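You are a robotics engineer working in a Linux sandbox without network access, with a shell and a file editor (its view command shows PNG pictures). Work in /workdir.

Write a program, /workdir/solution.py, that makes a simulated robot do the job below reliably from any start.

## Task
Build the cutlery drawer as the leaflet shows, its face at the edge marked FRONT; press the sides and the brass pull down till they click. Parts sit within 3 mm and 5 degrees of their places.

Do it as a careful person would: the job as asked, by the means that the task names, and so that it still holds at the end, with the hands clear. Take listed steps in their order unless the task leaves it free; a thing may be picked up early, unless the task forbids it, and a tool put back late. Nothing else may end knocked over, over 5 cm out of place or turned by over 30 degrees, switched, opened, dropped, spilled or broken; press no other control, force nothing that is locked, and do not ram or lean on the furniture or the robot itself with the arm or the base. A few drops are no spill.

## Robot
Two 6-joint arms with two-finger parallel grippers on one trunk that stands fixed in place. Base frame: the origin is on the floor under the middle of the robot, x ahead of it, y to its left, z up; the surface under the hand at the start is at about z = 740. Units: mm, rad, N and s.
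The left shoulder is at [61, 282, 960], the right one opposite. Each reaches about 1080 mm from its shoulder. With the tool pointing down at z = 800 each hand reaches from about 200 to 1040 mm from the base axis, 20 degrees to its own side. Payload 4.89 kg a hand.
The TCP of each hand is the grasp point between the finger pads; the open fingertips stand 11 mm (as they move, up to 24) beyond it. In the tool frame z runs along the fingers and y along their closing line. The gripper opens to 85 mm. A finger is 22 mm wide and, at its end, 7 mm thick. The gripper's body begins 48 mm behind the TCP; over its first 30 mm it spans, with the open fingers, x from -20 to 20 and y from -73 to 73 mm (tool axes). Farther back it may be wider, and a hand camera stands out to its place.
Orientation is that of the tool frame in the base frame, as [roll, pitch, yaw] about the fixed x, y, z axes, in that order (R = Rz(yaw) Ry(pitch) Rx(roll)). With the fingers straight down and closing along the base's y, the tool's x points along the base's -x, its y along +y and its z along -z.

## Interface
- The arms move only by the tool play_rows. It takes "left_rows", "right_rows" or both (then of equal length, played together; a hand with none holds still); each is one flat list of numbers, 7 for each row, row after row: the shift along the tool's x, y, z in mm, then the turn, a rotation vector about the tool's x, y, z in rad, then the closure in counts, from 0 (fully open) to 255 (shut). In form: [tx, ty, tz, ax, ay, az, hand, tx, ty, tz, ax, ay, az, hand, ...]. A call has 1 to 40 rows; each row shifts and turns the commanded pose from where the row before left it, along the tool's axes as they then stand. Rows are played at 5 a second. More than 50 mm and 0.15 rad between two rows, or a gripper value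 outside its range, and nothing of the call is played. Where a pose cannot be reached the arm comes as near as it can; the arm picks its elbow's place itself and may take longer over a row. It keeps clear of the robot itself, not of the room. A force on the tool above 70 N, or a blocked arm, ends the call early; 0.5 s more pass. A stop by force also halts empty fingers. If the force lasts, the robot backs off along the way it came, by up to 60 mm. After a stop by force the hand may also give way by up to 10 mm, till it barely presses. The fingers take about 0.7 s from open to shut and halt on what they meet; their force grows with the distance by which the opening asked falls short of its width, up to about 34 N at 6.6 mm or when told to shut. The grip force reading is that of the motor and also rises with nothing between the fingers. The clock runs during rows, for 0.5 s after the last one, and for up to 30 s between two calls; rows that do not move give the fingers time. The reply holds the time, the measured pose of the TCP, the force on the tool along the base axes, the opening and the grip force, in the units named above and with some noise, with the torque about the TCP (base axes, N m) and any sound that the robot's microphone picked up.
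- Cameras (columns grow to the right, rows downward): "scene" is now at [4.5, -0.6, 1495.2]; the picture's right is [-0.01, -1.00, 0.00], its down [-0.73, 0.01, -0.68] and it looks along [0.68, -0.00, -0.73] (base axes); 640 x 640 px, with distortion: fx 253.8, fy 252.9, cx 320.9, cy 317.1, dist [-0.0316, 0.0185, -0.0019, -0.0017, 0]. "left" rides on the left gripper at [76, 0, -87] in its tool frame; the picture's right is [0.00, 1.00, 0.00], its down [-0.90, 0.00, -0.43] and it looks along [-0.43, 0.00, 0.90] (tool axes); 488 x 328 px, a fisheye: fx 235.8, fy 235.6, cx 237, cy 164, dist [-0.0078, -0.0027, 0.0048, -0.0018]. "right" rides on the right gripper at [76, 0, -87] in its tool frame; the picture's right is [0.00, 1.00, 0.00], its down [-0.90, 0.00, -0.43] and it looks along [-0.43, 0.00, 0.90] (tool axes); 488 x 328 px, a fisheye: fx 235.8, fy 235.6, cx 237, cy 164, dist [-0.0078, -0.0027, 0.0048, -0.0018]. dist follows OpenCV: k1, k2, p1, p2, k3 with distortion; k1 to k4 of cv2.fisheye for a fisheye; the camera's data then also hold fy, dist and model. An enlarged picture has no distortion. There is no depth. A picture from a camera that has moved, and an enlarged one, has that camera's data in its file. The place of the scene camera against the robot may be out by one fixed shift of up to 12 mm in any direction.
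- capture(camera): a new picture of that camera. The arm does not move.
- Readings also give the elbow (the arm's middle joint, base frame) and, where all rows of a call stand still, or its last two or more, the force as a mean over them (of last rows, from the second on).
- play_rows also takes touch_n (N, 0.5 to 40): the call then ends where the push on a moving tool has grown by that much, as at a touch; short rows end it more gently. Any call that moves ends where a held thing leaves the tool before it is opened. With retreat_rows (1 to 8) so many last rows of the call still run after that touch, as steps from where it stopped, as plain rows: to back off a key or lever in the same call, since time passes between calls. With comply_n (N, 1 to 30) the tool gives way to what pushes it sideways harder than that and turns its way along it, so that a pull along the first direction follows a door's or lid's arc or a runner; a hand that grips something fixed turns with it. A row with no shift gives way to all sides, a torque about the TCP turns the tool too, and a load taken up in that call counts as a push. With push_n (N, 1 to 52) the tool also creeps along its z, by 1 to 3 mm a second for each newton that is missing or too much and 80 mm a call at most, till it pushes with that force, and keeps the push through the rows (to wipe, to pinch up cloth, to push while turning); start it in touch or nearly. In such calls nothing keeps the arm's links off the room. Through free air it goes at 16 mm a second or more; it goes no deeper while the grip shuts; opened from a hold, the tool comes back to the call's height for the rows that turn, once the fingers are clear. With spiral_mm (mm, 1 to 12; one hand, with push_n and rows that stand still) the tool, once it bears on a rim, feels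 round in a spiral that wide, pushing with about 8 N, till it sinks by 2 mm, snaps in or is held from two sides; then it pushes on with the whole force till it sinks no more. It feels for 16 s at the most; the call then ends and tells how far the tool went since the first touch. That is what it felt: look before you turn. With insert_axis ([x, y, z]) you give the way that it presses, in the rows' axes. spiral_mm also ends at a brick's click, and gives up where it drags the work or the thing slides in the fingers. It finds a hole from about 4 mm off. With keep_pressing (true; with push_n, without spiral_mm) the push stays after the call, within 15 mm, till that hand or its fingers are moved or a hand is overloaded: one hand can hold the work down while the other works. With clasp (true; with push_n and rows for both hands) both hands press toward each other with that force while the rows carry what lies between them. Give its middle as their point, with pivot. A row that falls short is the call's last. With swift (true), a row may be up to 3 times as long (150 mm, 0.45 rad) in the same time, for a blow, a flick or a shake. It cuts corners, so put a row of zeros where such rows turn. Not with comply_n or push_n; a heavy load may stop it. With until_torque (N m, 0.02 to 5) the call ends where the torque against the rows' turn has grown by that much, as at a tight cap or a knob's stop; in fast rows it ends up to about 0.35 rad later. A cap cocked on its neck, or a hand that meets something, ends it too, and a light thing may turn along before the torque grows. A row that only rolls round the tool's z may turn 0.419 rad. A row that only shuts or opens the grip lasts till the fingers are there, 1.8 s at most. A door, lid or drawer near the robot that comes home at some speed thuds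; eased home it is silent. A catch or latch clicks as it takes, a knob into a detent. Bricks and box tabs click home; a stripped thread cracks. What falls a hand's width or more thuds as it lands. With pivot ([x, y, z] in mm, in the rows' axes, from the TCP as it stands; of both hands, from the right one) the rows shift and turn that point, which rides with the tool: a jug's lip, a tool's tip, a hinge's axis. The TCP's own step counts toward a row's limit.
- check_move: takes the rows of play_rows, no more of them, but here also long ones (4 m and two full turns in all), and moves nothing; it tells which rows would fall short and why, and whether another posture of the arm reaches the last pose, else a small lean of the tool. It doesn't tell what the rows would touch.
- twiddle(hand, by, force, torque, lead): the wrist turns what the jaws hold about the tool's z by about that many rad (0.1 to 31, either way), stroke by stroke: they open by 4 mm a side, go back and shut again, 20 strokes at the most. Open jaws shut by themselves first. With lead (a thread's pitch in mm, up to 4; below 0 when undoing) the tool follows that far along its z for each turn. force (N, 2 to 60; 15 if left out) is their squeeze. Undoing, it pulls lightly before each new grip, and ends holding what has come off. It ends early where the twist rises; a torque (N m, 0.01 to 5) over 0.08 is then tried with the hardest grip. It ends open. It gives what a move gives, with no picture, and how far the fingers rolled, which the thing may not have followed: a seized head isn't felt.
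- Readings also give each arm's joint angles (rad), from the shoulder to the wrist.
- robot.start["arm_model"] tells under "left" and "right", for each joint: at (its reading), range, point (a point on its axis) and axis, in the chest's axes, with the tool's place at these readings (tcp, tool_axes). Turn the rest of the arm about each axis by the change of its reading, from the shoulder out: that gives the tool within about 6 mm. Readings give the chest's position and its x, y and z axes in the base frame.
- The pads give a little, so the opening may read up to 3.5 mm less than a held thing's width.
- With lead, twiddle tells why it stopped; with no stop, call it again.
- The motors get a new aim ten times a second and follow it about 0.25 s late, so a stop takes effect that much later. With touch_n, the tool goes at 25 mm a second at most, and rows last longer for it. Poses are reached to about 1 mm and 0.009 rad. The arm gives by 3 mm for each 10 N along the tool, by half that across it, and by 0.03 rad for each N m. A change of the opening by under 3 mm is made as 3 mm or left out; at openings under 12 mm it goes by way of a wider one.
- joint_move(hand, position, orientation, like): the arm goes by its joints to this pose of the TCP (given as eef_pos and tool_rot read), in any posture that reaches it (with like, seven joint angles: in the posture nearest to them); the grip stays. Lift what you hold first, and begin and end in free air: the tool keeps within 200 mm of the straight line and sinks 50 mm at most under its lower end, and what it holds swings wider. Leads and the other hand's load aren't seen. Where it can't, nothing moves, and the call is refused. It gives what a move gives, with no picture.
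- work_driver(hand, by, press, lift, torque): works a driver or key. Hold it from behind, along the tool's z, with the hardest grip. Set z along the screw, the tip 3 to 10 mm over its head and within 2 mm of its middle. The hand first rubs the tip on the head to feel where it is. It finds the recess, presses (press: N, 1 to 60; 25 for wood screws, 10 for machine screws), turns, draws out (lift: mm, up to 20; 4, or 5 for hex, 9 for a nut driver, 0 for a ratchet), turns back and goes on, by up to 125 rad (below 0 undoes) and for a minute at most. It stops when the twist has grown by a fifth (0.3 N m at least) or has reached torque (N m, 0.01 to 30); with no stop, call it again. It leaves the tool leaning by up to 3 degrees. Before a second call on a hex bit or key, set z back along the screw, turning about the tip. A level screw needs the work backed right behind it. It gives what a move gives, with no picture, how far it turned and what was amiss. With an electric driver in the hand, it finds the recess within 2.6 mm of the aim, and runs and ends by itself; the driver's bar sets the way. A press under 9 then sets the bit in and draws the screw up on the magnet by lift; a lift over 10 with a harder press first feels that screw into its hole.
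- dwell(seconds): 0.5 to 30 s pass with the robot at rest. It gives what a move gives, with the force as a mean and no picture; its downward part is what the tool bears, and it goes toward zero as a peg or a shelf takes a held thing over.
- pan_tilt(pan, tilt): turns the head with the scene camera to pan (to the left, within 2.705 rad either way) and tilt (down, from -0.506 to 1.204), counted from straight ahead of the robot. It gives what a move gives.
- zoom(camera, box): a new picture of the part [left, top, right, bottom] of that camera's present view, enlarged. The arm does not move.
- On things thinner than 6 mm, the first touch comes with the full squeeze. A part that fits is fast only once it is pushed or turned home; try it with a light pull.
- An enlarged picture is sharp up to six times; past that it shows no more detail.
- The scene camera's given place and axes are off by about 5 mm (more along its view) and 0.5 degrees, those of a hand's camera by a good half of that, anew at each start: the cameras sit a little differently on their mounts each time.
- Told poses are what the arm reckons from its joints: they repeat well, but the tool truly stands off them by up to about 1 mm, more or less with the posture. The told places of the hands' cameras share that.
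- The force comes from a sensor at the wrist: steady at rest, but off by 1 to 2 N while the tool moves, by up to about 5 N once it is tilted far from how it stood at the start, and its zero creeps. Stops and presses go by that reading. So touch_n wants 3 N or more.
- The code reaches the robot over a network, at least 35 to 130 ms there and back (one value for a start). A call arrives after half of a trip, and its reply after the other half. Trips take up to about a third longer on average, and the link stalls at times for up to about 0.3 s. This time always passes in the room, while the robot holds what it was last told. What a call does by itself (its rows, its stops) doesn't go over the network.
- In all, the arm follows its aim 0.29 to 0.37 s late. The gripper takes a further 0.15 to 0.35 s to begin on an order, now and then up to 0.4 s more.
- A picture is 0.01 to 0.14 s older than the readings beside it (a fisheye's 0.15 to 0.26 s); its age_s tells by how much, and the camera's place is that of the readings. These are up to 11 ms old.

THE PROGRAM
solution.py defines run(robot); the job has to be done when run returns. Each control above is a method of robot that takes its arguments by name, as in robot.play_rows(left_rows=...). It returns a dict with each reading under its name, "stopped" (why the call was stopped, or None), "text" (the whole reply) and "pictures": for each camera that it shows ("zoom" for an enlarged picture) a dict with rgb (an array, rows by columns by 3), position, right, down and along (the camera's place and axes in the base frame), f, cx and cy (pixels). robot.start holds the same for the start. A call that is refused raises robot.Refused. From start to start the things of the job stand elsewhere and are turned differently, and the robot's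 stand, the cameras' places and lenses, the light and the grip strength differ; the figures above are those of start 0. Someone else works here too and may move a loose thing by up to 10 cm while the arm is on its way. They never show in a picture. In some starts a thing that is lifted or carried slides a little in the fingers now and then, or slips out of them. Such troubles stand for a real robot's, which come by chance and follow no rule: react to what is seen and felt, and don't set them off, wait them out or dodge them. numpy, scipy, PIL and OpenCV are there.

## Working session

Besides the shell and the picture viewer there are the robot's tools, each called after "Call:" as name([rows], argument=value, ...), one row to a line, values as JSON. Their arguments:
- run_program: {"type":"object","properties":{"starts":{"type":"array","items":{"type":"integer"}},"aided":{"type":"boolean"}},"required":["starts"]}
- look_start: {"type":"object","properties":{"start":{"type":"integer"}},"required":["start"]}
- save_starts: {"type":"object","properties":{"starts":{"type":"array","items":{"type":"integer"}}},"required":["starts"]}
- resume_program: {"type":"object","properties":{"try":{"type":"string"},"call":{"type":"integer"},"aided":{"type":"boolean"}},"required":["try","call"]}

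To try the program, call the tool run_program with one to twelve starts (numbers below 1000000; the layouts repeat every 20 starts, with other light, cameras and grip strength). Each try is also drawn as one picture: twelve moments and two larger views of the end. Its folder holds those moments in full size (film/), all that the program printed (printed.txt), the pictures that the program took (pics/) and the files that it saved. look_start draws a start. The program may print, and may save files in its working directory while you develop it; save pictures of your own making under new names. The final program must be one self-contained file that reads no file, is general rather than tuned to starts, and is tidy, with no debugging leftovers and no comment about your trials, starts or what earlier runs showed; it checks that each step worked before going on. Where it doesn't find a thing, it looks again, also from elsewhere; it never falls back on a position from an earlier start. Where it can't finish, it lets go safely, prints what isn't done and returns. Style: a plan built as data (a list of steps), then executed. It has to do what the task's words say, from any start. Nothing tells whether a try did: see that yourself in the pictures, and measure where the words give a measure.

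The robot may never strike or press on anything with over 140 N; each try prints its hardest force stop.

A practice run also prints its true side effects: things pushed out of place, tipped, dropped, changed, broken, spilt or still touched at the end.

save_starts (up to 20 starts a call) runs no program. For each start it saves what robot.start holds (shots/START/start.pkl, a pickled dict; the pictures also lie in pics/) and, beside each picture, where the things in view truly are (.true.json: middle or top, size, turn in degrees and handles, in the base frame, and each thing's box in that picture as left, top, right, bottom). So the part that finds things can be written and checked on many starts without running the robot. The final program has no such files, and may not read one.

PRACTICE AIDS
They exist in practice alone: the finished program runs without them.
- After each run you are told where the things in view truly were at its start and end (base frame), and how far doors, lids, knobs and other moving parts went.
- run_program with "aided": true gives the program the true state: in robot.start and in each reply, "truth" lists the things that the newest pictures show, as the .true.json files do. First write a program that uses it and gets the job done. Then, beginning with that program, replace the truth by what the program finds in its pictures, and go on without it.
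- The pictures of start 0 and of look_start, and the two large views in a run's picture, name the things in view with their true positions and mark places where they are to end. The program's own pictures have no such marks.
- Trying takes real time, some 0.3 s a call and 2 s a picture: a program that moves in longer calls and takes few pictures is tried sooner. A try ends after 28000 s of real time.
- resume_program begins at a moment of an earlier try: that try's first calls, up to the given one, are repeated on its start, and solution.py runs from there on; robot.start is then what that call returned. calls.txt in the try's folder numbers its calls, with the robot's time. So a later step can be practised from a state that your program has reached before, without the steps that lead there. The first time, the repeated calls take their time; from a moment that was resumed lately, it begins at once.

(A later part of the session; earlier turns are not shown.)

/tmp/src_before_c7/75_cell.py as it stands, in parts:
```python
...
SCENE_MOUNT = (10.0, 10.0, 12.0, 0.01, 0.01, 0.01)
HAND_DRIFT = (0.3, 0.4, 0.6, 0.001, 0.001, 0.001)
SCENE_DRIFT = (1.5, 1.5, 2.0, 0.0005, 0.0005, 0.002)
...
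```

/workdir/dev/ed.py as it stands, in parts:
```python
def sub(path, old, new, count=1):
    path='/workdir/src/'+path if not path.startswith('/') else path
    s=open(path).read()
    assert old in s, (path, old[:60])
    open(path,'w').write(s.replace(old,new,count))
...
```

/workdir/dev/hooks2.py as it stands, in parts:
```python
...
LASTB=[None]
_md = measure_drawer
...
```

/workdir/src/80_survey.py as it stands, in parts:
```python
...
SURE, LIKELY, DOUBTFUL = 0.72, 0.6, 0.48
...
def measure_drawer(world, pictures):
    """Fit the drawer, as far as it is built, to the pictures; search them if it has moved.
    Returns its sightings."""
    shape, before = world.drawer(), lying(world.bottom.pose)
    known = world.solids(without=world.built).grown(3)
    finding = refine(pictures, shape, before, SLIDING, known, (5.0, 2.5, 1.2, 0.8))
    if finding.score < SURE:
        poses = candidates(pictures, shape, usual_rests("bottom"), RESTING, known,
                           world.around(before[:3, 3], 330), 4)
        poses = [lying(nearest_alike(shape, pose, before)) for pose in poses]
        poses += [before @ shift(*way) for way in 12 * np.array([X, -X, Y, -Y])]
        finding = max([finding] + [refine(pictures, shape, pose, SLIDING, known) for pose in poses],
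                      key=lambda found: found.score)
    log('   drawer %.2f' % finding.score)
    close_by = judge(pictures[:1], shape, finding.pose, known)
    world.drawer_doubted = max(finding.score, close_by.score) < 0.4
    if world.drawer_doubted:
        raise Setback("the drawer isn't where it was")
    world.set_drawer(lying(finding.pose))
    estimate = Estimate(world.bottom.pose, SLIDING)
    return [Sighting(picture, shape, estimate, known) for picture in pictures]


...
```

```bash
cd /workdir && cat src/85_skills.py src/90_plan.py src/95_run.py
```

```text
# ---------------------------------------------------------------------------------------------
# What the hands do
# ---------------------------------------------------------------------------------------------

HELD = (1.5, 0.05, 4.0, 0.0005, 0.05, 0.0005)
SLIDES = [[shift(z=sink) @ spin(Y, tilt)
           for sink in (0, -6) for tilt in (0, -0.07, 0.07, -0.18, 0.18)],
          [shift(along) for along in (0, -2.5, 2.5)]]
STILL_HELD = (0.4, 0.05, 0.6, 0.0005, 0.002, 0.0005)
SEATED = (1.5, 1.5, 4.0, 0.03, 0.03, 0.01)
MISFITS = [[shift(z=rise) for rise in (0, 5, 11)] + [shift(y=off) for off in (-9, -4, 4, 9)]]
NUDGES = ((0, 0), (0, 0), (0, 1.5), (0, -1.5), (2, 0), (-2, 0))
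SHAKES = ((0, 0, -1), (1.2, 0, -1.5), (0, 1.2, -1.5), (-1.2, 0, -2), (0, -1.2, -2), (0, 0, -3),
          (0, 0, -4.5))
LOOK_DISTANCE = 110.0
GIVE = 0.26
FIRM, GENTLE = 50.0, 12.0


def stand_off(cell, tool, opening):
    """The tool's pose, backed off till the fingers, open or shut, are clear of everything."""
    obstacles, fingers = cell.world.obstacles(), gripper_boxes(opening) + gripper_boxes(0)
    poses = [tool @ shift(z=-back) for back in np.arange(15.0, 120.0, 3.0)]
    return next((pose for pose in poses if fingers.at(pose).gap(obstacles) > 6), poses[-1])


def close_on(arm, part, grasp):
    """Slide the open fingers over the part and shut them on it."""
    start = arm.aim
    met = arm.touch(part.pose @ grasp.tool, 8)
    if not met:
        arm.set_opening(0)
    if met or abs(arm.opening - grasp.width) > 3.5:
        arm.set_opening(grasp.opening)
        arm.move(start, step=15.0)
        raise Setback(f"the {arm.side} hand got no hold of the {part.name}")
    error = difference(arm.pose, part.pose @ grasp.tool) * (1, 0, 1, 0, 1, 0)
    arm.load, arm.grasp = part, grasp
    arm.hold = inverse(grasp.tool @ make_pose(error[:3], error[3:]))


def take(cell, arm, part, grasp):
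    """Look at the part from some way off and from close by, then take hold of it."""
    arm.set_opening(grasp.opening)
    cell.travel(arm, within_reach(arm, part.pose @ grasp.tool @ shift(z=-LOOK_DISTANCE)))
    pictures = cell.close_ups(arm, part)
    confirm(cell.world, part, pictures)
    cell.travel(arm, stand_off(cell, part.pose @ grasp.tool, grasp.opening))
    confirm(cell.world, part, cell.close_ups(arm, part), earlier=pictures)
    arm.move(stand_off(cell, part.pose @ grasp.tool, grasp.opening))
    close_on(arm, part, grasp)


def let_go(cell, arm):
    """Open the fingers and draw them off the part."""
    arm.load = None
    arm.set_opening(arm.grasp.opening)
    arm.move(stand_off(cell, arm.aim, arm.grasp.opening), step=15.0)


def lift(cell, arm):
    """Raise the load straight up till it is free."""
    part, start = arm.load, arm.aim
    height = free_height(part.boxes(), cell.world.obstacles(without=[part]), 6.0) + 10
    if arm.touch(raised(start, height), 15):
        arm.touch(start, 15)
        let_go(cell, arm)
        raise Setback(f"the {part.name} is stuck")


def pick(cell, transfer, part):
    """Pick the part up, unless the arm holds it already."""
    if transfer.arm.load is not part:
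        cell.engage(transfer.arm)
        take(cell, transfer.arm, part, transfer.grasp)
        lift(cell, transfer.arm)


def show_load(cell, arm):
    """If the scene camera sees a thin load edge on, turn it; returns whether it was turned."""
    place, obstacles = arm.load.pose[:3, 3], cell.world.obstacles(without=[arm.load])
    sight = unit(cell.overview.eye - place)
    if arm.grasp.width > 20 or abs(arm.aim[:3, 1] @ sight) > 0.4:
        return False
    for turn, inward in itertools.product((0.5, -0.5, 0.8, -0.8, 1.2, -1.2), (0, 40)):
        nearer = place + inward * toward_base(arm, place)
        pose = shift(*nearer) @ spin(Z, turn) @ shift(*-place) @ arm.aim
        posture = arm.posture(pose)
        if (abs(pose[:3, 1] @ sight) > 0.5 and clearance(arm.moving().at(pose), obstacles) > 12
                and posture.easy and abs(posture.turn - arm.posture(arm.aim).turn) < 2):
            cell.travel(arm, pose)
            return True
    return False


def measure_load(cell, arm, with_drawer=False, anew=True):
    """Measure how the load sits between the pads, along which it may have slid."""
    world, part, tool = cell.world, arm.load, arm.pose
    pictures = cell.close_ups(arm, part, [part, *world.built] if with_drawer else [part])
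    drawer = measure_drawer(world, pictures) if with_drawer else []
    pivot = tool @ shift(z=6) @ spin(Y, np.arctan2(tool[2, 0], tool[2, 2]))
    spread, rounds = (HELD, SLIDES) if anew else (STILL_HELD, [[np.eye(4)]])
    measure_part(world, part, pictures, pivot, spread, rounds, drawer)
    arm.hold = inverse(tool) @ part.pose


def set_down(cell, arm, goal):
    """Carry the load to a place on the table and leave it there."""
    part = arm.load
    cell.travel(arm, raised(goal, TRAVEL_MARGIN + 5) @ inverse(arm.hold))
    show_load(cell, arm)
    measure_load(cell, arm)
    cell.travel(arm, raised(goal, 8) @ inverse(arm.hold))
    arm.touch(raised(goal, -6) @ inverse(arm.hold), 4)
    part.pose = goal
    let_go(cell, arm)


def hand_over(cell, part, giver, meeting, taker):
    """Pass the part from one hand to the other."""
    pick(cell, giver, part)
    cell.travel(giver.arm, meeting @ inverse(giver.arm.hold))
    measure_load(cell, giver.arm)
    take(cell, taker.arm, part, taker.grasp)
    let_go(cell, giver.arm)
    cell.travel(giver.arm, giver.arm.aim @ shift(z=-50))
    cell.rest(giver.arm)


def line_up(cell, arm, tool_at, height):
    """Bring the load to this height over its seat, and correct its place by sight."""
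    world, part = cell.world, arm.load
    cell.travel(arm, tool_at(height + 20))
    edge_on = show_load(cell, arm)
    measure_load(cell, arm, with_drawer=True)
    if edge_on:
        cell.travel(arm, tool_at(height + 20))
    for _ in range(4):
        arm.move(tool_at(height))
        expected = inverse(world.bottom.pose) @ part.pose
        measure_load(cell, arm, with_drawer=True, anew=not edge_on)
        if apart(part.shape, inverse(world.bottom.pose) @ part.pose, expected) < 1.5:
            break
    arm.move(tool_at(height))


def pass_rim(arm, tool_at, rim):
    """Ease the load past a rim, shaking it a little; returns whether it hangs free again."""
    arm.play([arm.aim] * 3)
    free = arm.force[2]
    log('   reach', (difference(arm.pose, arm.aim) * K6).round(1))
    if arm.touch(tool_at(rim + 1.5), 8):
        return False
    poses = [tool_at(rim + z, x, y) for x, y, z in SHAKES for _ in range(2)]
    stopped = arm.play(poses + poses[-1:] * 2, touch_n=20)
    log('   rim', rim, 'force', arm.force - (0, 0, free), arm.link.readings[arm.side + "_moment"], stopped)
    return not stopped and arm.force[2] - free < 1.4


def insert(cell, arm, step, seat):
    """Hold the load over its seat, line it up by sight and lower it in.  If it catches on a rim,
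    try again, later also a little aside."""
    world, part, top = cell.world, arm.load, step.rims[0]

    def tool_at(height, x=0.0, y=0.0):
        over = shift(x, y - step.lead * np.clip(height / top, 0, 1), height)
        return world.bottom.pose @ over @ seat @ shift(*nudge) @ inverse(arm.hold)

    cell.engage(arm)
    for nudge in NUDGES:
        line_up(cell, arm, tool_at, top + 5)
        if all(pass_rim(arm, tool_at, rim) for rim in step.rims):
            arm.touch(tool_at(-3), 20 if part.shape.catches else 10)
        short = (inverse(world.bottom.pose) @ part.pose)[2, 3] - seat[2, 3]
        log('   short %.1f' % short, nudge)
        if cell.clicked or short < min(top / 2, 6.5):
            return let_go(cell, arm)
        arm.move(raised(arm.aim, top + 20 - short), step=14.0)
    world.drawer_doubted = True
    raise Setback(f"the {part.name} doesn't go in")


def fingertip_on(cell, places):
    """Set shut fingertips on the first of the places; returns their arm and its force reading
    from before the touch."""
    plan = plan_fingertip(cell.arms, places, cell.world.obstacles())
    if plan is None:
        raise Setback("no hand reaches the place to press on")
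    arm, pose = plan
    cell.engage(arm)
    arm.set_opening(0)
    cell.travel(arm, raised(pose, 15))
    free = arm.force
    if not arm.touch(raised(pose, -12), 5):
        arm.move(raised(pose, 15))
        raise Setback("there was nothing to press on")
    return arm, free


def press(cell, part, place, force):
    """Press on a place on the part's top, harder and harder up to the force or till it clicks.
    The push is aimed into the bottom, so as not to lever the drawer.  Returns the tool's pose."""
    bottom, point = cell.world.bottom.pose, carry(part.pose, (*place, part.shape.half[2]))
    foot = carry(bottom, np.clip(carry(inverse(bottom), point), -123, 123) * (1, 1, 0))
    arm, free = fingertip_on(cell, [point])
    start, latched = arm.aim, cell.link.latched
    for _ in range(12):
        push = arm.force - free
        wanted = min(push[2] + 20, force + 7) * unit(point - foot)
        log('   pressing', arm.pose[:3, 3] - start[:3, 3], arm.aim[:3, 3] - start[:3, 3], push, 'wanted', wanted)
        if (push[2] > force or cell.link.latched != latched
                or arm.play([shift(*(GIVE * (push - wanted))) @ arm.aim] * 3)):
            break
    pressed = arm.pose
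    log('   pressed', arm.pose[:3, 3] - start[:3, 3], arm.force - free, 'excess %.1f' % gripper_boxes(0).at(pressed).gap(part.boxes()))
    arm.move(start, raised(start, 15), step=15.0)
    return pressed


def click_home(cell, parts):
    """Press on those of the parts that have catches till all hold; returns whether they do."""
    parts = [part for part in parts if part.shape.catches]
    for part, place in ((part, place) for part in parts for place in part.shape.catches):
        if cell.link.latched < len(parts):
            press(cell, part, place, FIRM)
    return cell.link.latched >= len(parts)


def drag(cell, part, place, way, force):
    """Draw a part over the table with the fingertips, which press on a place on its top."""
    arm, _ = fingertip_on(cell, [place, place + way])
    poses = arm.way(arm.aim, shift(*way) @ arm.aim, max(5.0, np.linalg.norm(way) / 36))
    arm.play([arm.aim] * 3 + poses, push_n=force)
    part.pose = shift(*way) @ part.pose
    arm.move(raised(arm.aim, 30), step=15.0)


def inspect(cell, part, seat):
    """Look at a part in its seat; returns its shift and turn from there."""
    world, place = cell.world, part.pose[:3, 3]
    arm = min(cell.arms, key=lambda arm: np.linalg.norm(arm.aim[:3, 3] - place))
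    if np.linalg.norm(arm.aim[:3, 3] - place) < 150:
        cell.travel(arm, within_reach(arm, arm.aim @ shift(z=-60)))
    else:
        cell.view(arm, place, 220)
    pictures = cell.close_ups(arm, part, [part, *world.built])
    drawer = measure_drawer(world, pictures)
    part.pose = world.bottom.pose @ seat
    score = measure_part(world, part, pictures, part.pose, SEATED, MISFITS, drawer)
    if score < 0.35 and not cell.clicked:
        part.lose()
        raise Setback(f"the {part.name} isn't in its seat")
    log('   off', (difference(part.pose, world.bottom.pose @ seat) * K6).round(1))
    return difference(part.pose, world.bottom.pose @ seat)


def get_clear(cell):
    """Raise the hands that are low."""
    world = cell.world
    for arm in cell.arms:
        arm.aim = arm.pose
        boxes = arm.moving().at(arm.aim)
        if boxes.lowest() < TABLE + 110:
            height = free_height(boxes, world.obstacles(without=[arm.load]), 8.0)
            arm.touch(raised(arm.aim, height + (0 if arm.load else 15)), 15)
        if not arm.load and arm.aim[2, 3] < TABLE + 140:
            cell.travel(arm, within_reach(arm, raised(arm.aim, TABLE + 150 - arm.aim[2, 3])))


# ---------------------------------------------------------------------------------------------
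# The leaflet's steps
# ---------------------------------------------------------------------------------------------

@dataclass(eq=False)
class Step:
    """A part and its seat.  The rims are the heights over the seat at which the part enters
    holes or grooves.  It starts down in front of its seat by the lead, to keep it off its
    neighbours."""
    part: str
    seat: np.ndarray
    rims: tuple
    lead: float = 0.0


ACROSS = np.pi / 2
ASSEMBLY = [
    Step("left side", seat("left side", -123, 0, yaw=ACROSS), (9,)),
    Step("right side", seat("right side", 123, 0, yaw=ACROSS), (9,)),
    Step("inner front", seat("inner front", 0, -123), (68,)),
    Step("back", seat("back", 0, 123), (68,)),
    Step("cross divider", seat("cross divider", 0, 58), (68,)),
    *(Step("long divider", seat("long divider", x, -32.5, yaw=ACROSS), (68, 45))
      for x in LONG_SLOTS),
    *(Step("short divider", seat("short divider", x, 90.5, yaw=ACROSS), (68, 45))
      for x in SHORT_SLOTS),
    Step("face", seat("face", 0, -145.2, foot=3), (77, 20), lead=2.5),
    Step("pull", seat("pull", 0, -153.4, foot=82), (16,)),
    Step("till", seat("till", 0, 88, foot=57), (23,), lead=1.5),
]


# ---------------------------------------------------------------------------------------------
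# Carrying out the plan
# ---------------------------------------------------------------------------------------------

ATTEMPTS = 12
TOLERANCE = 2.0


def park(cell, part, keep_clear, onward=None):
    """Set the part down out of the way; returns whether there was a way to."""
    transfer = plan_parking(cell.arms, cell.world, part, keep_clear, onward)
    if transfer:
        pick(cell, transfer, part)
        set_down(cell, transfer.arm, transfer.goal)
    return transfer is not None


def pass_on(cell, part, goal):
    """Get the part from one hand into the other; returns whether there was a way to."""
    handover = plan_handover(cell.arms, cell.world, part, goal)
    if handover:
        hand_over(cell, part, *handover)
    return handover is not None


def draw_out(cell, part):
    """Draw the part to where it is easier to take; returns whether there was a way to."""
    way = None if holder(cell.arms, part) else plan_drag(cell.arms, cell.world, part)
    if way is not None:
        drag(cell, part, top_of(part), way, 8)
        part.lose()
        get_clear(cell)
        find(cell, part)
    return way is not None


def prepare(cell):
    """Clear a site that the arms reach well, bring the bottom there and read its print."""
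    world, bottom = cell.world, cell.world.bottom
    find_lost(cell)
    site = plan_site(cell.arms, world, ASSEMBLY)
    log('site', site[:2, 3] - bottom.pose[:2, 3])
    keep_clear = (swept(bottom.shape.boxes, bottom.pose, site).grown(-30)
                  + finished_drawer(ASSEMBLY).at(site))
    hindrances = in_the_way(world, site, ASSEMBLY) + [arm.load for arm in cell.arms if arm.load]
    for part in reversed(dict.fromkeys(hindrances)):
        if not park(cell, part, keep_clear):
            draw_out(cell, part)
            raise Setback(f"the {part.name} is in the way")
    way = site[:3, 3] - bottom.pose[:3, 3]
    if np.linalg.norm(way) > 10:
        drag(cell, bottom, top_of(bottom) + 60 * unit(way), way, 20)
    pictures = look_at_drawer(cell)
    if not turn_to_front(world, pictures):
        raise Setback("the word FRONT isn't to be seen")
    if apart(bottom.shape, bottom.pose, site) > 35:
        raise Setback("the bottom isn't at its site")


def fetch(cell, part, step):
    """Get the part into a hand that can seat it; returns the transfer that is left to do."""
    world = cell.world
    for _ in range(4):
        goal = world.bottom.pose @ step.seat
        transfer = plan_transfer(cell.arms, world, part, goal)
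        if transfer:
            pick(cell, transfer, part)
            return transfer
        drawer = finished_drawer(ASSEMBLY).at(world.bottom.pose)
        if not (park(cell, part, drawer, goal) or pass_on(cell, part, goal)
                or draw_out(cell, part) or park(cell, part, drawer)):
            break
    if not holder(cell.arms, part):
        for doubted in [other for other in world.loose if other.boxes().gap(part.boxes()) < 25]:
            doubted.lose()
    raise Setback(f"no hand can take the {part.name} to its seat")


def secure(cell, part, step):
    """Press the part home and make sure that it is; returns whether it is."""
    world = cell.world
    seat = inverse(world.bottom.pose) @ nearest_alike(
        part.shape, world.bottom.pose @ step.seat, part.pose)
    fast = click_home(cell, [part, *world.built])
    off = inspect(cell, part, seat)
    if part.shape.catches:
        return fast
    if np.hypot(*off[:2]) > TOLERANCE or np.abs(off[3:]).max() > 0.06:
        return False
    if abs(off[2]) < TOLERANCE:
        return True
    part.pose = upright(part.shape, part.pose)
    fingers = gripper_boxes(0).at(press(cell, part, (0, 0), GENTLE))
    return fingers.gap(part.shape.boxes.at(world.bottom.pose @ seat)) < TOLERANCE


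def nearly_seated(cell, part, step):
    goal = cell.world.bottom.pose @ step.seat
    off = np.abs(difference(nearest_alike(part.shape, part.pose, goal), goal))
    return not holder(cell.arms, part) and np.all(off < (4, 4, 12, 0.1, 0.1, 0.05))


def build_in(cell, step):
    """Take a part to its seat, unless it is there, and see it home."""
    world, part = cell.world, cell.world.next_part(step.part)
    if world.drawer_doubted:
        look_at_drawer(cell)
    if cell.clicked:
        part.pose = world.bottom.pose @ step.seat
    if not holder(cell.arms, part):
        find_lost(cell)
    if part.pose is None:
        find(cell, part)
    if not (nearly_seated(cell, part, step) and secure(cell, part, step)):
        transfer = fetch(cell, part, step)
        log('transfer', transfer.arm.side, transfer.cost)
        insert(cell, transfer.arm, step, inverse(world.bottom.pose) @ transfer.goal)
        if not secure(cell, part, step):
            raise Setback(f"the {part.name} doesn't go home")
    part.seat = step.seat
    world.set_drawer(world.bottom.pose)


def check_catches(cell):
    if not click_home(cell, cell.world.built):
        raise Setback("not all catches were heard to click")


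def finish(cell):
    """Set down what is still held, and take the hands away."""
    for arm in cell.arms:
        if arm.load and not park(cell, arm.load, Boxes()):
            raise Setback(f"there is no place to leave the {arm.load.name}")
    get_clear(cell)
    for arm in cell.arms:
        cell.rest(arm)


def persist(cell, action, *arguments):
    """Carry out an action, and after a setback try it again; returns the last setback if all
    attempts fail, else None."""
    trouble = None
    for _ in range(ATTEMPTS):
        try:
            if trouble:
                get_clear(cell)
            action(cell, *arguments)
            return None
        except Setback as setback:
            log('SETBACK', setback)
            trouble = setback
    return trouble


PLAN = [("finding the parts", survey), ("laying out the bottom", prepare),
        *((f"building in the {step.part}", build_in, step) for step in ASSEMBLY),
        ("making sure of the catches", check_catches)]


def run(robot):
    cell = Cell(robot, [step.part for step in ASSEMBLY])
    for index, (_, action, *arguments) in enumerate(PLAN):
        trouble = persist(cell, action, *arguments)
        if trouble:
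            print(f"Given up: {trouble}. Not done: {', '.join(name for name, *_ in PLAN[index:])}.")
            break
    trouble = persist(cell, finish)
    if trouble:
        print(f"The hands aren't clear: {trouble}.")
```

```bash
cd /workdir && cat dev/hooks.py dev/hooks2.py dev/ed.py dev/common.py dev/snap.py dev/build.sh dev/final.sh dev/brief.sh dev/lg.sh; cat dev/t_m2.py; ls runs | tail -30
```

```text
# ---- development hooks (never part of the final program) ----
import time, pickle, traceback
np.set_printoptions(precision=2, suppress=True, linewidth=200)
K6 = np.array([1, 1, 1, 1e3, 1e3, 1e3])
NAMES={'drawer bottom':'bottom','drawer back':'back','drawer face':'face','top till':'till','left drawer side':'left side','right drawer side':'right side','edge pull':'pull'}
LOG = open("log.txt", "w")
def log(*a):
    print(*a, file=LOG, flush=True)
def true_parts(truth):
    out=[]
    for t in truth:
        n=NAMES.get(t['name'],t['name'])
        if n not in SHAPES: continue
        P=shift(*t['centre'])@spin(Z,np.radians(t['yaw']))
        if 'side' in n: P=P@spin(Z,np.pi/2)@shift(z=4.5)
        if n=='face': P=P@shift(y=-11.5,z=0.5)
        if n=='cross divider' and t.get('tilt',0)>60: P=P@spin(X,np.pi/2)
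        out.append((n,P,t))
    return out
def err(part, truth):
    es=[difference(part.pose@S,P) for n,P,t in true_parts(truth) if n==part.name for S in (part.shape.symmetries if part.name!='bottom' else [np.eye(4)])]
    return min(es,key=lambda e:np.linalg.norm(e[:3])+50*np.linalg.norm(e[3:])) if es else None
# ---- tracing ----
CELL = []
def _truth(): return CELL[0].link.readings.get('truth') or []
def _now(): return '%.0f' % CELL[0].link.readings['time_s']
CALLS=[0]
_call = Link.call
def _call2(self, control, **a):
    CALLS[0] += 1
    r = _call(self, control, **a)
    h = r['text'].partition('heard:')[2].strip()
    if h or (r['stopped'] and 'as was asked' not in r['stopped']): log('   call', CALLS[0], control, '|', (r['stopped'] or '')[:90], '| heard', h)
    return r
Link.call = _call2
_init = Cell.__init__
def _init2(self, *a):
    _init(self, *a); CELL.append(self)
Cell.__init__ = _init2
SHOTS = []
_pic = Cell.picture
def _pic2(self, data, camera):
    p = _pic(self, data, camera); p.data, p.cam, p.n = data, camera, CALLS[0]; return p
Cell.picture = _pic2
def trace(name, after=None):
    f = globals()[name]
    @__import__('functools').wraps(f)
    def g(*a, **k):
        log(f'[{_now()}s #{CALLS[0]} cpu{time.process_time():.0f}]', name, *[getattr(x, 'name', None) or getattr(x, 'part', None) or getattr(x, 'side', '') for x in a if not isinstance(x,(Cell,World))])
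        r = f(*a, **k)
        if after: after(r, *a)
        return r
    globals()[name] = g
def _e(part):
    e = err(part, _truth()) if part.pose is not None else None
    return None if e is None else (e * K6).round(1)
def _snap(tag, world, part, pictures):
    pickle.dump(dict(tag=tag, part=world.parts.index(part), last=part.last_pose, truth=_truth(), pics=[(p.data, p.cam, p.mount.pose, (p.arms.centres, p.arms.axes, p.arms.halves)) for p in pictures],
        parts=[(p.name, p.pose, p.seat) for p in world.parts + [world.leaflet]], racks=(world.racks.centres, world.racks.axes, world.racks.halves), table=world.table, tools=[a.pose for a in CELL[0].arms]), open(f'snap_{CALLS[0]:03d}_{tag}.pkl', 'wb'))
_confirm = confirm
def confirm(world, part, pictures, earlier=()):
    b = part.pose; _snap('confirm', world, part, [*earlier, *pictures])
    _confirm(world, part, pictures, earlier)
    log('   confirm', (difference(part.pose, b) * K6).round(1), 'err', _e(part))
_mp = measure_part
def measure_part(world, part, pictures, pivot, spread, starts, drawer):
    b = part.pose; _snap('measure', world, part, pictures)
    r = _mp(world, part, pictures, pivot, spread, starts, drawer)
    e = err(world.bottom, _truth())
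    log('   part %.2f' % r, (difference(part.pose, b) * K6).round(1), 'err', _e(part), *(['drawer', (difference(world.bottom.pose, LASTB[0]) * K6).round(1)[[0,1,5]], 'err', None if e is None else e[:3].round(1)] if drawer else []))
    return r
_sa = search_around
def search_around(world, part, pictures, near):
    keep, part.last_pose = part.last_pose, near; _snap('find', world, part, pictures); part.last_pose = keep
    r = _sa(world, part, pictures, near)
    if r: log('   at', r.pose[:3,3], 'up', r.pose[2,:3], 'err', _e(Part(part.name, r.pose)))
    return r
LASTB=[None]
_md = measure_drawer
def measure_drawer(world, pictures):
    LASTB[0] = world.bottom.pose
    return _md(world, pictures)
for _n in ('survey', 'prepare', 'build_in', 'find', 'look_for', 'pick', 'set_down', 'insert', 'press', 'inspect', 'drag', 'hand_over', 'get_clear', 'park', 'secure'):
    if _n in globals(): trace(_n)
def _state(cell):
    w = cell.world
    return dict(parts=[(p.pose, p.seat, p.last_pose) for p in w.parts + [w.leaflet]], racks=(w.racks.centres, w.racks.axes, w.racks.halves), table=w.table,
        mounts={k: m.pose for k, m in cell.mounts.items()}, closures=[a.closure for a in cell.arms], aims=[a.aim for a in cell.arms], start=START[0])
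START = []
_persist = persist
def persist(cell, action, *a):
    index = next((i for i, p in enumerate(PLAN) if p[1] is action and p[2:] == a), len(PLAN))
    log(f'STEP {index} #{CALLS[0]}', a[0].part if a else '')
    pickle.dump(dict(_state(cell), index=index, calls=CALLS[0]), open(f'state_{index:02d}.pkl', 'wb'))
    return _persist(cell, action, *a)
PLAN = [(n, globals()[f.__name__], *a) for n, f, *a in PLAN]
RESUME, STOP_AT = None, None
_run0 = run
def _run(robot):
    if not RESUME:
        START.append({k: v for k, v in robot.start.items() if k != 'truth'})
        return _run0(robot)
    s = pickle.load(open(f'/workdir/runs/{RESUME[0]}/state_{RESUME[1]:02d}.pkl', 'rb')); START.append(s['start'])
    now = dict(robot.start); robot.start = {**s['start'], **now, 'pictures': s['start']['pictures'], 'arm_model': s['start']['arm_model']}
    cell = Cell(robot, [st.part for st in ASSEMBLY]); w = cell.world; CALLS[0] = s['calls']
    for p, v in zip(w.parts + [w.leaflet], s['parts']): p.pose, p.seat, p.last_pose = v
    w.racks, w.table = Boxes(*s['racks']), s['table']
    for k, m in cell.mounts.items(): m.pose = m.prior = s['mounts'][k]
    cell.link.latched = sum(bool(p.shape.catches) for p in w.built)
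    for a, c, aim in zip(cell.arms, s['closures'], s['aims']): a.closure, a.aim = c, aim
    for _, action, *a in PLAN[s['index']:STOP_AT]:
        if persist(cell, action, *a): break
def run(robot):
    try:
        _run(robot)
    except Exception:
        log(traceback.format_exc()); print('EXC', traceback.format_exc()[-300:])
    log('end', _now(), CALLS[0], 'cpu', time.process_time())
def sub(path, old, new, count=1):
    path='/workdir/src/'+path if not path.startswith('/') else path
    s=open(path).read()
    assert old in s, (path, old[:60])
    open(path,'w').write(s.replace(old,new,count))
def between(path, first, last, new):
    """replace from the text `first` up to (not including) the text `last` (None = end)"""
    path='/workdir/src/'+path if not path.startswith('/') else path
    s=open(path).read(); a=s.index(first); b=s.index(last,a+1) if last else len(s)
    open(path,'w').write(s[:a]+new+s[b:])
import sys,pickle,glob,time,cv2,numpy as np
sys.path.insert(0,'/workdir/dev')
for f in sorted(glob.glob('/workdir/src/[0-9]*.py')): exec(compile(open(f).read(),f,'exec'))
from dump import mont
def log(*a): pass
NAMES={'drawer bottom':'bottom','drawer back':'back','drawer face':'face','top till':'till','left drawer side':'left side','right drawer side':'right side','edge pull':'pull'}
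def true_parts(truth):
    out=[]
    for t in truth:
        n=NAMES.get(t['name'],t['name'])
        if n not in SHAPES: continue
        P=shift(*t['centre'])@spin(Z,np.radians(t['yaw']))
        if 'side' in n: P=P@spin(Z,np.pi/2)@shift(z=4.5)
        if n=='face': P=P@shift(y=-11.5,z=0.5)
        if n.endswith('divider'): P[2,3]=round(P[2,3]-0.5)+0.5 if abs(P[2,3]-746)>1 else P[2,3]
        if n.endswith('divider') and abs(t['foot_top_z'][1]-t['foot_top_z'][0]-45)<0.6: P[2,3]=t['foot_top_z'][0]+22.5
        if n=='cross divider' and t.get('tilt',0)>60: P=P@spin(X,np.pi/2)
        out.append((n,P,t))
    return out
def load(s): return pickle.load(open(f'/workdir/data/{s}.pkl','rb'))
def draw(sightings,up=1,img=None):
    pic=sightings[0].picture
    im=cv2.resize(np.ascontiguousarray(pic.rgb),None,fx=up,fy=up,interpolation=cv2.INTER_CUBIC) if img is None else img
    for s in sightings:
        e,sup=s.support()
        for p,v in zip(s.picture.project(e.points),sup):
            cv2.circle(im,tuple(np.round(((p+0.5)*up-0.5)*16).astype(int)),12,(int(255*(1-v)),int(255*v),0),-1,cv2.LINE_AA,4)
    return im
def sumboxes(l):
    o=Boxes()
    for b in l: o=o+b
    return o
def pics_of(d,mounts):
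    out=[]
    for sh in d['shots']:
        g=sumboxes([gripper_boxes(85).grown(1).at(sh['tools'][h]) for h in HANDS])
        p=Picture(sh['pic'],mounts[sh['cam']],g); p.tag=sh['tag']; p.cam=sh['cam']; out.append(p)
    return out
def new_mounts():
    m={h:Estimate(np.eye(4),[1.8,1.8,4.5,.004,.004,.004]) for h in HANDS}
    m['scene']=Estimate(np.eye(4),[10,10,12,.01,.01,.01]); return m
def calibrated(s):
    d=load(s); m=new_mounts(); pics=pics_of(d,m); parts=true_parts(d['truth'])
    B=[P for n,P,t in parts if n=='bottom'][0]
    others=sumboxes([SHAPES[n].boxes.grown(3).at(P) for n,P,t in parts if n!='bottom'])
    e=Estimate(B,[10,10,0.3,.001,.001,.05])
    S=[Sighting(p,SHAPES['bottom'],e,others) for p in pics if p.tag.startswith('bottom')]
    fit(S,[e,m['left'],m['right']],(8,4,2,1))
    S=[Sighting(p,SHAPES['bottom'],e,others) for p in pics if p.tag.startswith('tile')]
    fit(S,[m['scene']],(30,15,8,4,2,1))
    parts=[(n,e.pose if n=='bottom' else P,t) for n,P,t in parts]
    return d,m,pics,parts
K6=np.array([1,1,1,1e3,1e3,1e3])
np.set_printoptions(precision=2,suppress=True,linewidth=200)
class FakeLink:
    def __init__(s,start): s.readings=dict(start)
def true_world(s):
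    d=load(s); link=FakeLink(d['start']); arms=[Arm(link,h) for h in HANDS]
    w=World([st.part for st in ASSEMBLY])
    for n,P,t in true_parts(d['truth']):
        p=[p for p in w.parts if p.name==n and p.pose is None][0]; p.pose=P
    X0,Y0=[p.pose[:2,3]-(0,220) for p in w.parts if p.name=='right side'][0]
    w.leaflet.pose=shift(X0+192,Y0+55,TABLE+6)@spin(Z,-np.pi/2)@spin(X,-0.62)@shift(z=152.5)
    import os
    if os.path.exists('/workdir/data/leaf.pkl'): w.leaflet.pose=pickle.load(open('/workdir/data/leaf.pkl','rb'))[s]
    w.racks=Boxes.spans((X0-66,X0+66,Y0+205,Y0+431,740,762),(X0-150,X0+24,Y0-366,Y0-234,740,762))
    w.table=np.array([[X0-275,Y0-650],[X0+450,Y0+650]])
    return d,arms,w
def load_state(run,index):
    s=pickle.load(open(f'/workdir/runs/{run}/state_{index:02d}.pkl','rb'))
    link=FakeLink(s['start']); arms=[Arm(link,h) for h in HANDS]
    w=World([st.part for st in ASSEMBLY])
    for p,v in zip(w.parts+[w.leaflet],s['parts']): p.pose,p.seat,p.last_pose=v
    w.racks,w.table=Boxes(*s['racks']),s['table']
    return s,w,arms
def show_world(w):
    for p in w.parts:
        print(f'{p.name:14s}', None if p.pose is None else (p.pose[:3,3].round(1), 'up',p.pose[2,:3].round(2), 'yaw', round(np.degrees(heading(p.pose)),1)), 'built' if p.seat is not None else '')
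exec(open('/workdir/dev/common.py').read())
def load_snap(path):
    if not path.startswith('/'):
        r,n=path.split(':'); path=glob.glob(f'/workdir/runs/{r}/snap_{int(n):03d}_*.pkl')[0]
    d=pickle.load(open(path,'rb'))
    w=World([s.part for s in ASSEMBLY])
    for p,(n,pose,seat_) in zip(w.parts+[w.leaflet],d['parts']): p.name,p.pose,p.seat=n,pose,seat_
    w.racks=Boxes(*d['racks']); w.table=d['table']
    pics=[]
    for data,c,m,a in d['pics']:
        p=Picture(data,Estimate(m,SCENE_DRIFT),Boxes(*a)); p.cam=c; p.drifts=c=='scene'; pics.append(p)
    return d,w,w.parts[d['part']],pics
def overlay(w,part,p,up=1,drawer=True):
    S=[Sighting(p,part.shape,Estimate(part.pose,RESTING),w.solids(without=[part]).grown(.5))] if part.pose is not None else []
    if drawer: S.append(Sighting(p,w.drawer(),Estimate(w.bottom.pose,RESTING),w.solids(without=w.built).grown(3)))
    return draw(S,up)
#!/bin/bash
# usage: build.sh [extra files appended]
cd /workdir; cat src/[0-9]*.py "$@" > solution.py; python3 -m py_compile solution.py
#!/bin/bash
cd /workdir; cat src/[0-9]*.py | grep -v '^ *log(' | sed -e :a -e '/^\n*$/{$d;N;ba' -e '}' > solution.py; python3 -m py_compile solution.py
#!/bin/bash
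# usage: brief.sh run_folder...  : one line a step
cd /workdir/runs
for r in "$@"; do echo "== $r $(tail -1 $r/log.txt | cut -c1-30)"; awk '/^STEP/{printf "| %s%s ", substr($4,1,2), substr($5,1,1)} /^   short/{printf "%s ",$2} /heard (snap|click)/{printf "snap "} /heard thud/{printf "THUD "} /SETBACK/{sub("SETBACK ","");printf "<%s> ",$0} /\] (find|hand_over|drag|set_down|press) /{printf "%s ",$4} /Traceback/{printf "EXC "} /force on the tool|blocked/{printf "FORCE "} END{print ""}' $r/log.txt | cut -c1-900; done
#!/bin/bash
# usage: lg.sh run step_index [lines]
awk "/^STEP $2 /{f=1} f" /workdir/runs/$1/log.txt | sed -E 's/np.float64//g; s/ +/ /g; s/\[ /[/g; s/-0\. /0 /g; s/ 0\. / 0 /g; s/ cpu[0-9]+//' | cut -c1-170 | head -${3:-40}
# variants of the held measure, against the truth of aided runs (or scores only)
exec(open('/workdir/dev/snap.py').read())
ARMS=true_world(20)[1]
def terr(name,pose,truth):
    return min([pose[:3,3]-P[:3,3] for n,P,t in true_parts(truth) if n==name],key=np.linalg.norm)
def md(world,pictures,free):
    shape, before = world.drawer(), lying(world.bottom.pose)
    known = world.solids(without=world.built).grown(3)
    f = refine(pictures, shape, before, SLIDING, known, (5.0, 2.5, 1.2, 0.8), free)
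    world.set_drawer(lying(f.pose)); e=Estimate(world.bottom.pose, SLIDING)
    return f.score,[Sighting(p, shape, e, known) for p in pictures]
V=[(0.05,0,HAND_DRIFT),(1.0,1,HAND_DRIFT),(1.0,1,(.4,.5,.7,.002,.002,.0015)),(0.5,1,(.4,.5,.7,.002,.002,.0015))]
R=[]
for r in sys.argv[1:]:
  fs=sorted(glob.glob(f'/workdir/runs/{r}/snap_*.pkl'),key=lambda f:int(f.split('_')[-2]))
  for i,f in enumerate(fs):
    if not (f.endswith('measure.pkl') and fs[i-1].endswith('confirm.pkl')): continue
    out=[]
    for sy,pre,drift in V:
        d,w,part,pics=load_snap(f)
        if np.linalg.norm(part.pose[:2,3]-w.bottom.pose[:2,3])>200: break
        tool=d['tools'][HANDS.index(pics[0].cam)]
        m=Estimate(pics[0].mount.pose,drift); g=len(gripper_boxes(20))
        for p in pics:
            if p.cam!='scene': p.mount=m
            B=p.arms; p.arms=joined(B[k*(g+6):k*(g+6)+g]+ARMS[k].posture(d['tools'][k]).boxes(JOINT_CAPS) for k in (0,1))
        pivot = tool @ shift(z=6) @ spin(Y, np.arctan2(tool[2, 0], tool[2, 2]))
        ds,dr=md(w,pics,[pics[-1].mount] if pre else [])
        b=part.pose
        sc=measure_part(w,part,pics,pivot,(HELD[0],sy,*HELD[2:]),SLIDES,dr)
        if d['truth']: e=(terr(part.name,part.pose,d['truth'])-terr('bottom',w.bottom.pose,d['truth']))@part.pose[:3,:3]
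        else: e=difference(part.pose,b)[:3]
        out.append(np.r_[ds,sc,e])
    else:
        print(r[-3:],f[-15:-12],f'{part.name:13s}',*[f'| {o[0]:.2f} {o[1]:.2f} {o[2]:4.1f} {o[3]:4.1f} {o[4]:4.1f}' for o in out],flush=True); R.append(out)
R=np.array(R); print(np.sqrt((R**2).mean(0))); print(np.median(np.abs(R),0))
018_start92
018_start95
018_start96
018_start98
019_start50
020_start50
021_start100
021_start101
021_start102
021_start103
021_start104
021_start106
021_start107
021_start110
021_start113
021_start114
021_start117
021_start119
022_start120
022_start125
022_start126
022_start128
022_start129
022_start131
022_start132
022_start133
022_start135
022_start136
022_start137
022_start138
```

```bash
cd /workdir && cp -r src /tmp/src_before_c8 && cat > /tmp/e1.py <<'EOF'
exec(open('/workdir/dev/ed.py').read())
sub('85_skills.py','HELD = (1.5, 0.05, 4.0,','HELD = (1.5, 0.7, 4.0,')
sub('75_cell.py','HAND_DRIFT = (0.3, 0.4, 0.6, 0.001, 0.001, 0.001)','HAND_DRIFT = (0.4, 0.5, 0.7, 0.002, 0.002, 0.0015)')
sub('80_survey.py','''def measure_drawer(world, pictures):
    """Fit the drawer, as far as it is built, to the pictures; search them if it has moved.
    Returns its sightings."""''','''def measure_drawer(world, pictures, mounts=()):
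    """Fit the drawer, as far as it is built, and the given mounts to the pictures; search them
    if the drawer has moved.  Returns its sightings."""''')
sub('80_survey.py','(5.0, 2.5, 1.2, 0.8))\n    if finding.score < SURE','(5.0, 2.5, 1.2, 0.8), mounts)\n    if finding.score < SURE')
sub('85_skills.py','drawer = measure_drawer(world, pictures) if with_drawer','drawer = measure_drawer(world, pictures, [pictures[-1].mount]) if with_drawer')
sub('85_skills.py','''    drawer = measure_drawer(world, pictures)
''','''    drawer = measure_drawer(world, pictures, [pictures[-1].mount])
''')
sub('/workdir/dev/hooks.py','''def measure_drawer(world, pictures):
    LASTB[0] = world.bottom.pose
    return _md(world, pictures)''','''def measure_drawer(world, pictures, *a):
    LASTB[0] = world.bottom.pose
    return _md(world, pictures, *a)''')
EOF
python3 /tmp/e1.py; bash dev/brief.sh 022_start136 022_start133 022_start131 022_start135 022_start120; bash dev/lg.sh 022_start136 2 70
```

```text
== 022_start136 end 282 164 cpu 47.596102586
|  |  drag | les -0.9 press press <there was nothing to press on> press <there was nothing to press on> press <there was nothing to press on> press <there was nothing to press on> press <there was nothing to press on> press <there was nothing to press on> press <there was nothing to press on> press <there was nothing to press on> press <there was nothing to press on> press <there was nothing to press on> press <there was nothing to press on> press <there was nothing to press on> |  
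== 022_start133 end 3445 1439 cpu 1475.3198925
|  |  drag | les 12.5 11.7 10.8 9.2 2.5 press snap | ris hand_over <the right side slipped out of the right hand> find hand_over <the right side stands otherwise than it seemed> hand_over <the right side slipped out of the right hand> find hand_over <the right side isn't where it was> hand_over <the right side isn't where it was> hand_over 1.9 press snap | inf -0.8 | ba -0.4 | crd -0.3 | lod 5.3 | lod 0.4 | lod 1.4 | shd 0.4 | shd 0.1 | fa -0.6 | pu <the pull stands otherwise than it seemed> drag find drag find drag find drag find <no hand can take the pull to its seat> find drag find drag find drag find drag find <no hand can take the pull to its seat> find drag find drag find drag find drag find <no hand can take the pull to its seat> find drag find drag find drag find drag find <no hand can take the pull to its seat> find drag find drag find drag find drag find <no hand can take the p
== 022_start131 end 654 406 cpu 77.044542124
|  |  set_down drag | les 1.6 press snap | ris 1.7 press snap | inf 0.5 | ba 0.8 | crd 0.1 | lod 0.4 | lod 0.2 | lod 0.5 | shd 0.4 | shd 1.0 | fa <the drawer isn't where it was> <the right hand has no clear way> <the right hand has no clear way> <the right hand has no clear way> <the right hand has no clear way> <the right hand has no clear way> <the right hand has no clear way> <the right hand has no clear way> <the right hand has no clear way> <the right hand has no clear way> <the right hand has no clear way> <the right hand has no clear way> |  set_down 
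== 022_start135 end 325 175 cpu 81.877185908
|  |  drag | les 0.6 press snap | ris <the right side slipped out of the left hand> find hand_over <the right side stands otherwise than it seemed> hand_over <the right side stands otherwise than it seemed> hand_over <the right side stands otherwise than it seemed> hand_over <the right side stands otherwise than it seemed> hand_over <the right side stands otherwise than it seemed> hand_over <the right side stands otherwise than it seemed> hand_over <the right side stands otherwise than it seemed> hand_over <the right side stands otherwise than it seemed> hand_over <the right side stands otherwise than it seemed> hand_over <the right side stands otherwise than it seemed> hand_over <the right side stands otherwise than it seemed> |  set_down <the right side slipped out of the right hand> 
== 022_start120 end 2793 1145 cpu 1156.2096820
|  |  set_down drag | les snap 13.7 | ris <the right side slipped out of the left hand> find <the right side isn't to be seen> find <the right side isn't to be seen> find <the right side isn't to be seen> find <the right side isn't to be seen> find <the right side isn't to be seen> find <the right side isn't to be seen> find <the right side isn't to be seen> find <the right side isn't to be seen> find <the right side isn't to be seen> find <the right side isn't to be seen> find <the right side isn't to be seen> |  
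STEP 2 #63 left side
[136s #63] build_in left side
[136s #63] pick left side
 scores ((0.85), (0.85))
 confirm [-1. 0.1 0 0 0 -1.5] err None
 scores ((0.87), (0.84))
 confirm [-0.1 0.2 0 0 0 0.6] err None
transfer left 0.04485742922545535
[156s #75] insert left left side 
 drawer 0.93
 part 0.24 [1.4 0 -12.1 0 -87.5 -0.1] err None drawer [0.2 -0.5 0.6] err None
 drawer 0.94
 part 0.30 [1.9 0 -0.6 0 15.7 -0.2] err None drawer [0.1 0.1 0.7] err None
 drawer 0.94
 part 0.30 [1.1 0 2.4 0 16.7 -0.1] err None drawer [0. -0.1 -0.8] err None
 drawer 0.94
 part 0.30 [0.8 0 -4. 0 -28. -0.1] err None drawer [0 0.4 0.8] err None
 drawer 0.94
 part 0.36 [1.5 0 0.1 0 33.7 -0.2] err None drawer [-0.1 -0.2 -0.5] err None
 reach [0.3 0.6 -0.3 -0.6 -1.4 -0.5]
 rim 9 force [0.7 -0.3 0.1] [0.0, 0.08, 0.0] None
 short -0.9 (0, 0)
[177s #97] secure left side left side
[177s #97] press left side 
 pressing [0. 0 0.] [0. 0 0.] [-1.1 0.1 2.9] wanted [-0.01 0.12 22.9 ]
 pressing [-0.4 0.1 0 ] [-0.3 0.02 -5.2 ] [-0.6 0.6 10.8] wanted [-0.01 0.16 30.8 ]
 pressing [-0.4 -0.1 -0.1] [-0.49 0.13 -10.4 ] [-2.5 1.9 21.4] wanted [-0.01 0.22 41.4 ]
 pressing [-0.4 0.3 -0.1] [-1.15 0.59 -15.6 ] [-5.5 2. 33.3] wanted [-0.02 0.28 53.3 ]
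 pressing [-0.4 0.9 -4.3] [-2.61 1.03 -20.8 ] [-0.4 2.5 34. ] wanted [-0.02 0.29 54. ]
 pressing [-0.5 1. -9.4] [-2.75 1.64 -26. ] [0. 1.4 34. ] wanted [-0.02 0.29 54. ]
 pressing [-0.4 1.2 -14.4] [-2.72 1.93 -31.2 ] [-0.6 1.1 34.4] wanted [-0.02 0.29 54.4 ]
 pressing [-0.6 1. -19.7] [-2.9 2.14 -36.4 ] [-0.8 0.3 34.4] wanted [-0.02 0.29 54.4 ]
 pressing [-0.5 0.6 -25.3] [-3.1 2.15 -41.6 ] [-1.1 0 34.3] wanted [-0.02 0.29 54.3 ]
 pressing [-0.7 0.8 -30.2] [-3.41 2.07 -46.8 ] [1.4 0.2 34.2] wanted [-0.02 0.29 54.2 ]
 pressing [-0.7 0.9 -35.2] [-3.01 2.03 -52. ] [-1.2 0.5 34. ] wanted [-0.02 0.29 54. ]
 pressing [-0.6 0.9 -40.6] [-3.31 2.05 -57.2 ] [-1.4 0.7 34.5] wanted [-0.02 0.29 54.5 ]
 pressed [-1.1 1. -46. ] [1. 1.2 34.1] excess -10.3
[199s #113] press left side 
SETBACK there was nothing to press on
[204s #116] get_clear
[206s #118] build_in left side
[206s #118] secure left side left side
[206s #118] press left side 
SETBACK there was nothing to press on
[211s #121] get_clear
[213s #122] build_in left side
[213s #122] secure left side left side
[213s #122] press left side 
SETBACK there was nothing to press on
[218s #125] get_clear
[220s #126] build_in left side
[220s #126] secure left side left side
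[220s #126] press left side 
SETBACK there was nothing to press on
[224s #129] get_clear
[226s #130] build_in left side
[226s #130] secure left side left side
[226s #130] press left side 
SETBACK there was nothing to press on
[230s #133] get_clear
[232s #134] build_in left side
[232s #134] secure left side left side
[232s #134] press left side 
SETBACK there was nothing to press on
[237s #137] get_clear
[239s #138] build_in left side
[239s #138] secure left side left side
[239s #138] press left side 
SETBACK there was nothing to press on
[243s #141] get_clearTraceback (most recent call last):
  File "/tmp/e1.py", line 14, in <module>
    sub('/workdir/dev/hooks.py','''def measure_drawer(world, pictures):
    ~~~^^^^^^^^^^^^^^^^^^^^^^^^^^^^^^^^^^^^^^^^^^^^^^^^^^^^^^^^^^^^^^^^
        LASTB[0] = world.bottom.pose
        ^^^^^^^^^^^^^^^^^^^^^^^^^^^^
        return _md(world, pictures)''','''def measure_drawer(world, pictures, *a):
        ^^^^^^^^^^^^^^^^^^^^^^^^^^^^^^^^^^^^^^^^^^^^^^^^^^^^^^^^^^^^^^^^^^^^^^^^^^
        LASTB[0] = world.bottom.pose
        ^^^^^^^^^^^^^^^^^^^^^^^^^^^^
        return _md(world, pictures, *a)''')
        ^^^^^^^^^^^^^^^^^^^^^^^^^^^^^^^^^^^
  File "<string>", line 4, in sub
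AssertionError: ('/workdir/dev/hooks.py', 'def measure_drawer(world, pictures):\n    LASTB[0] = world.bo')
```

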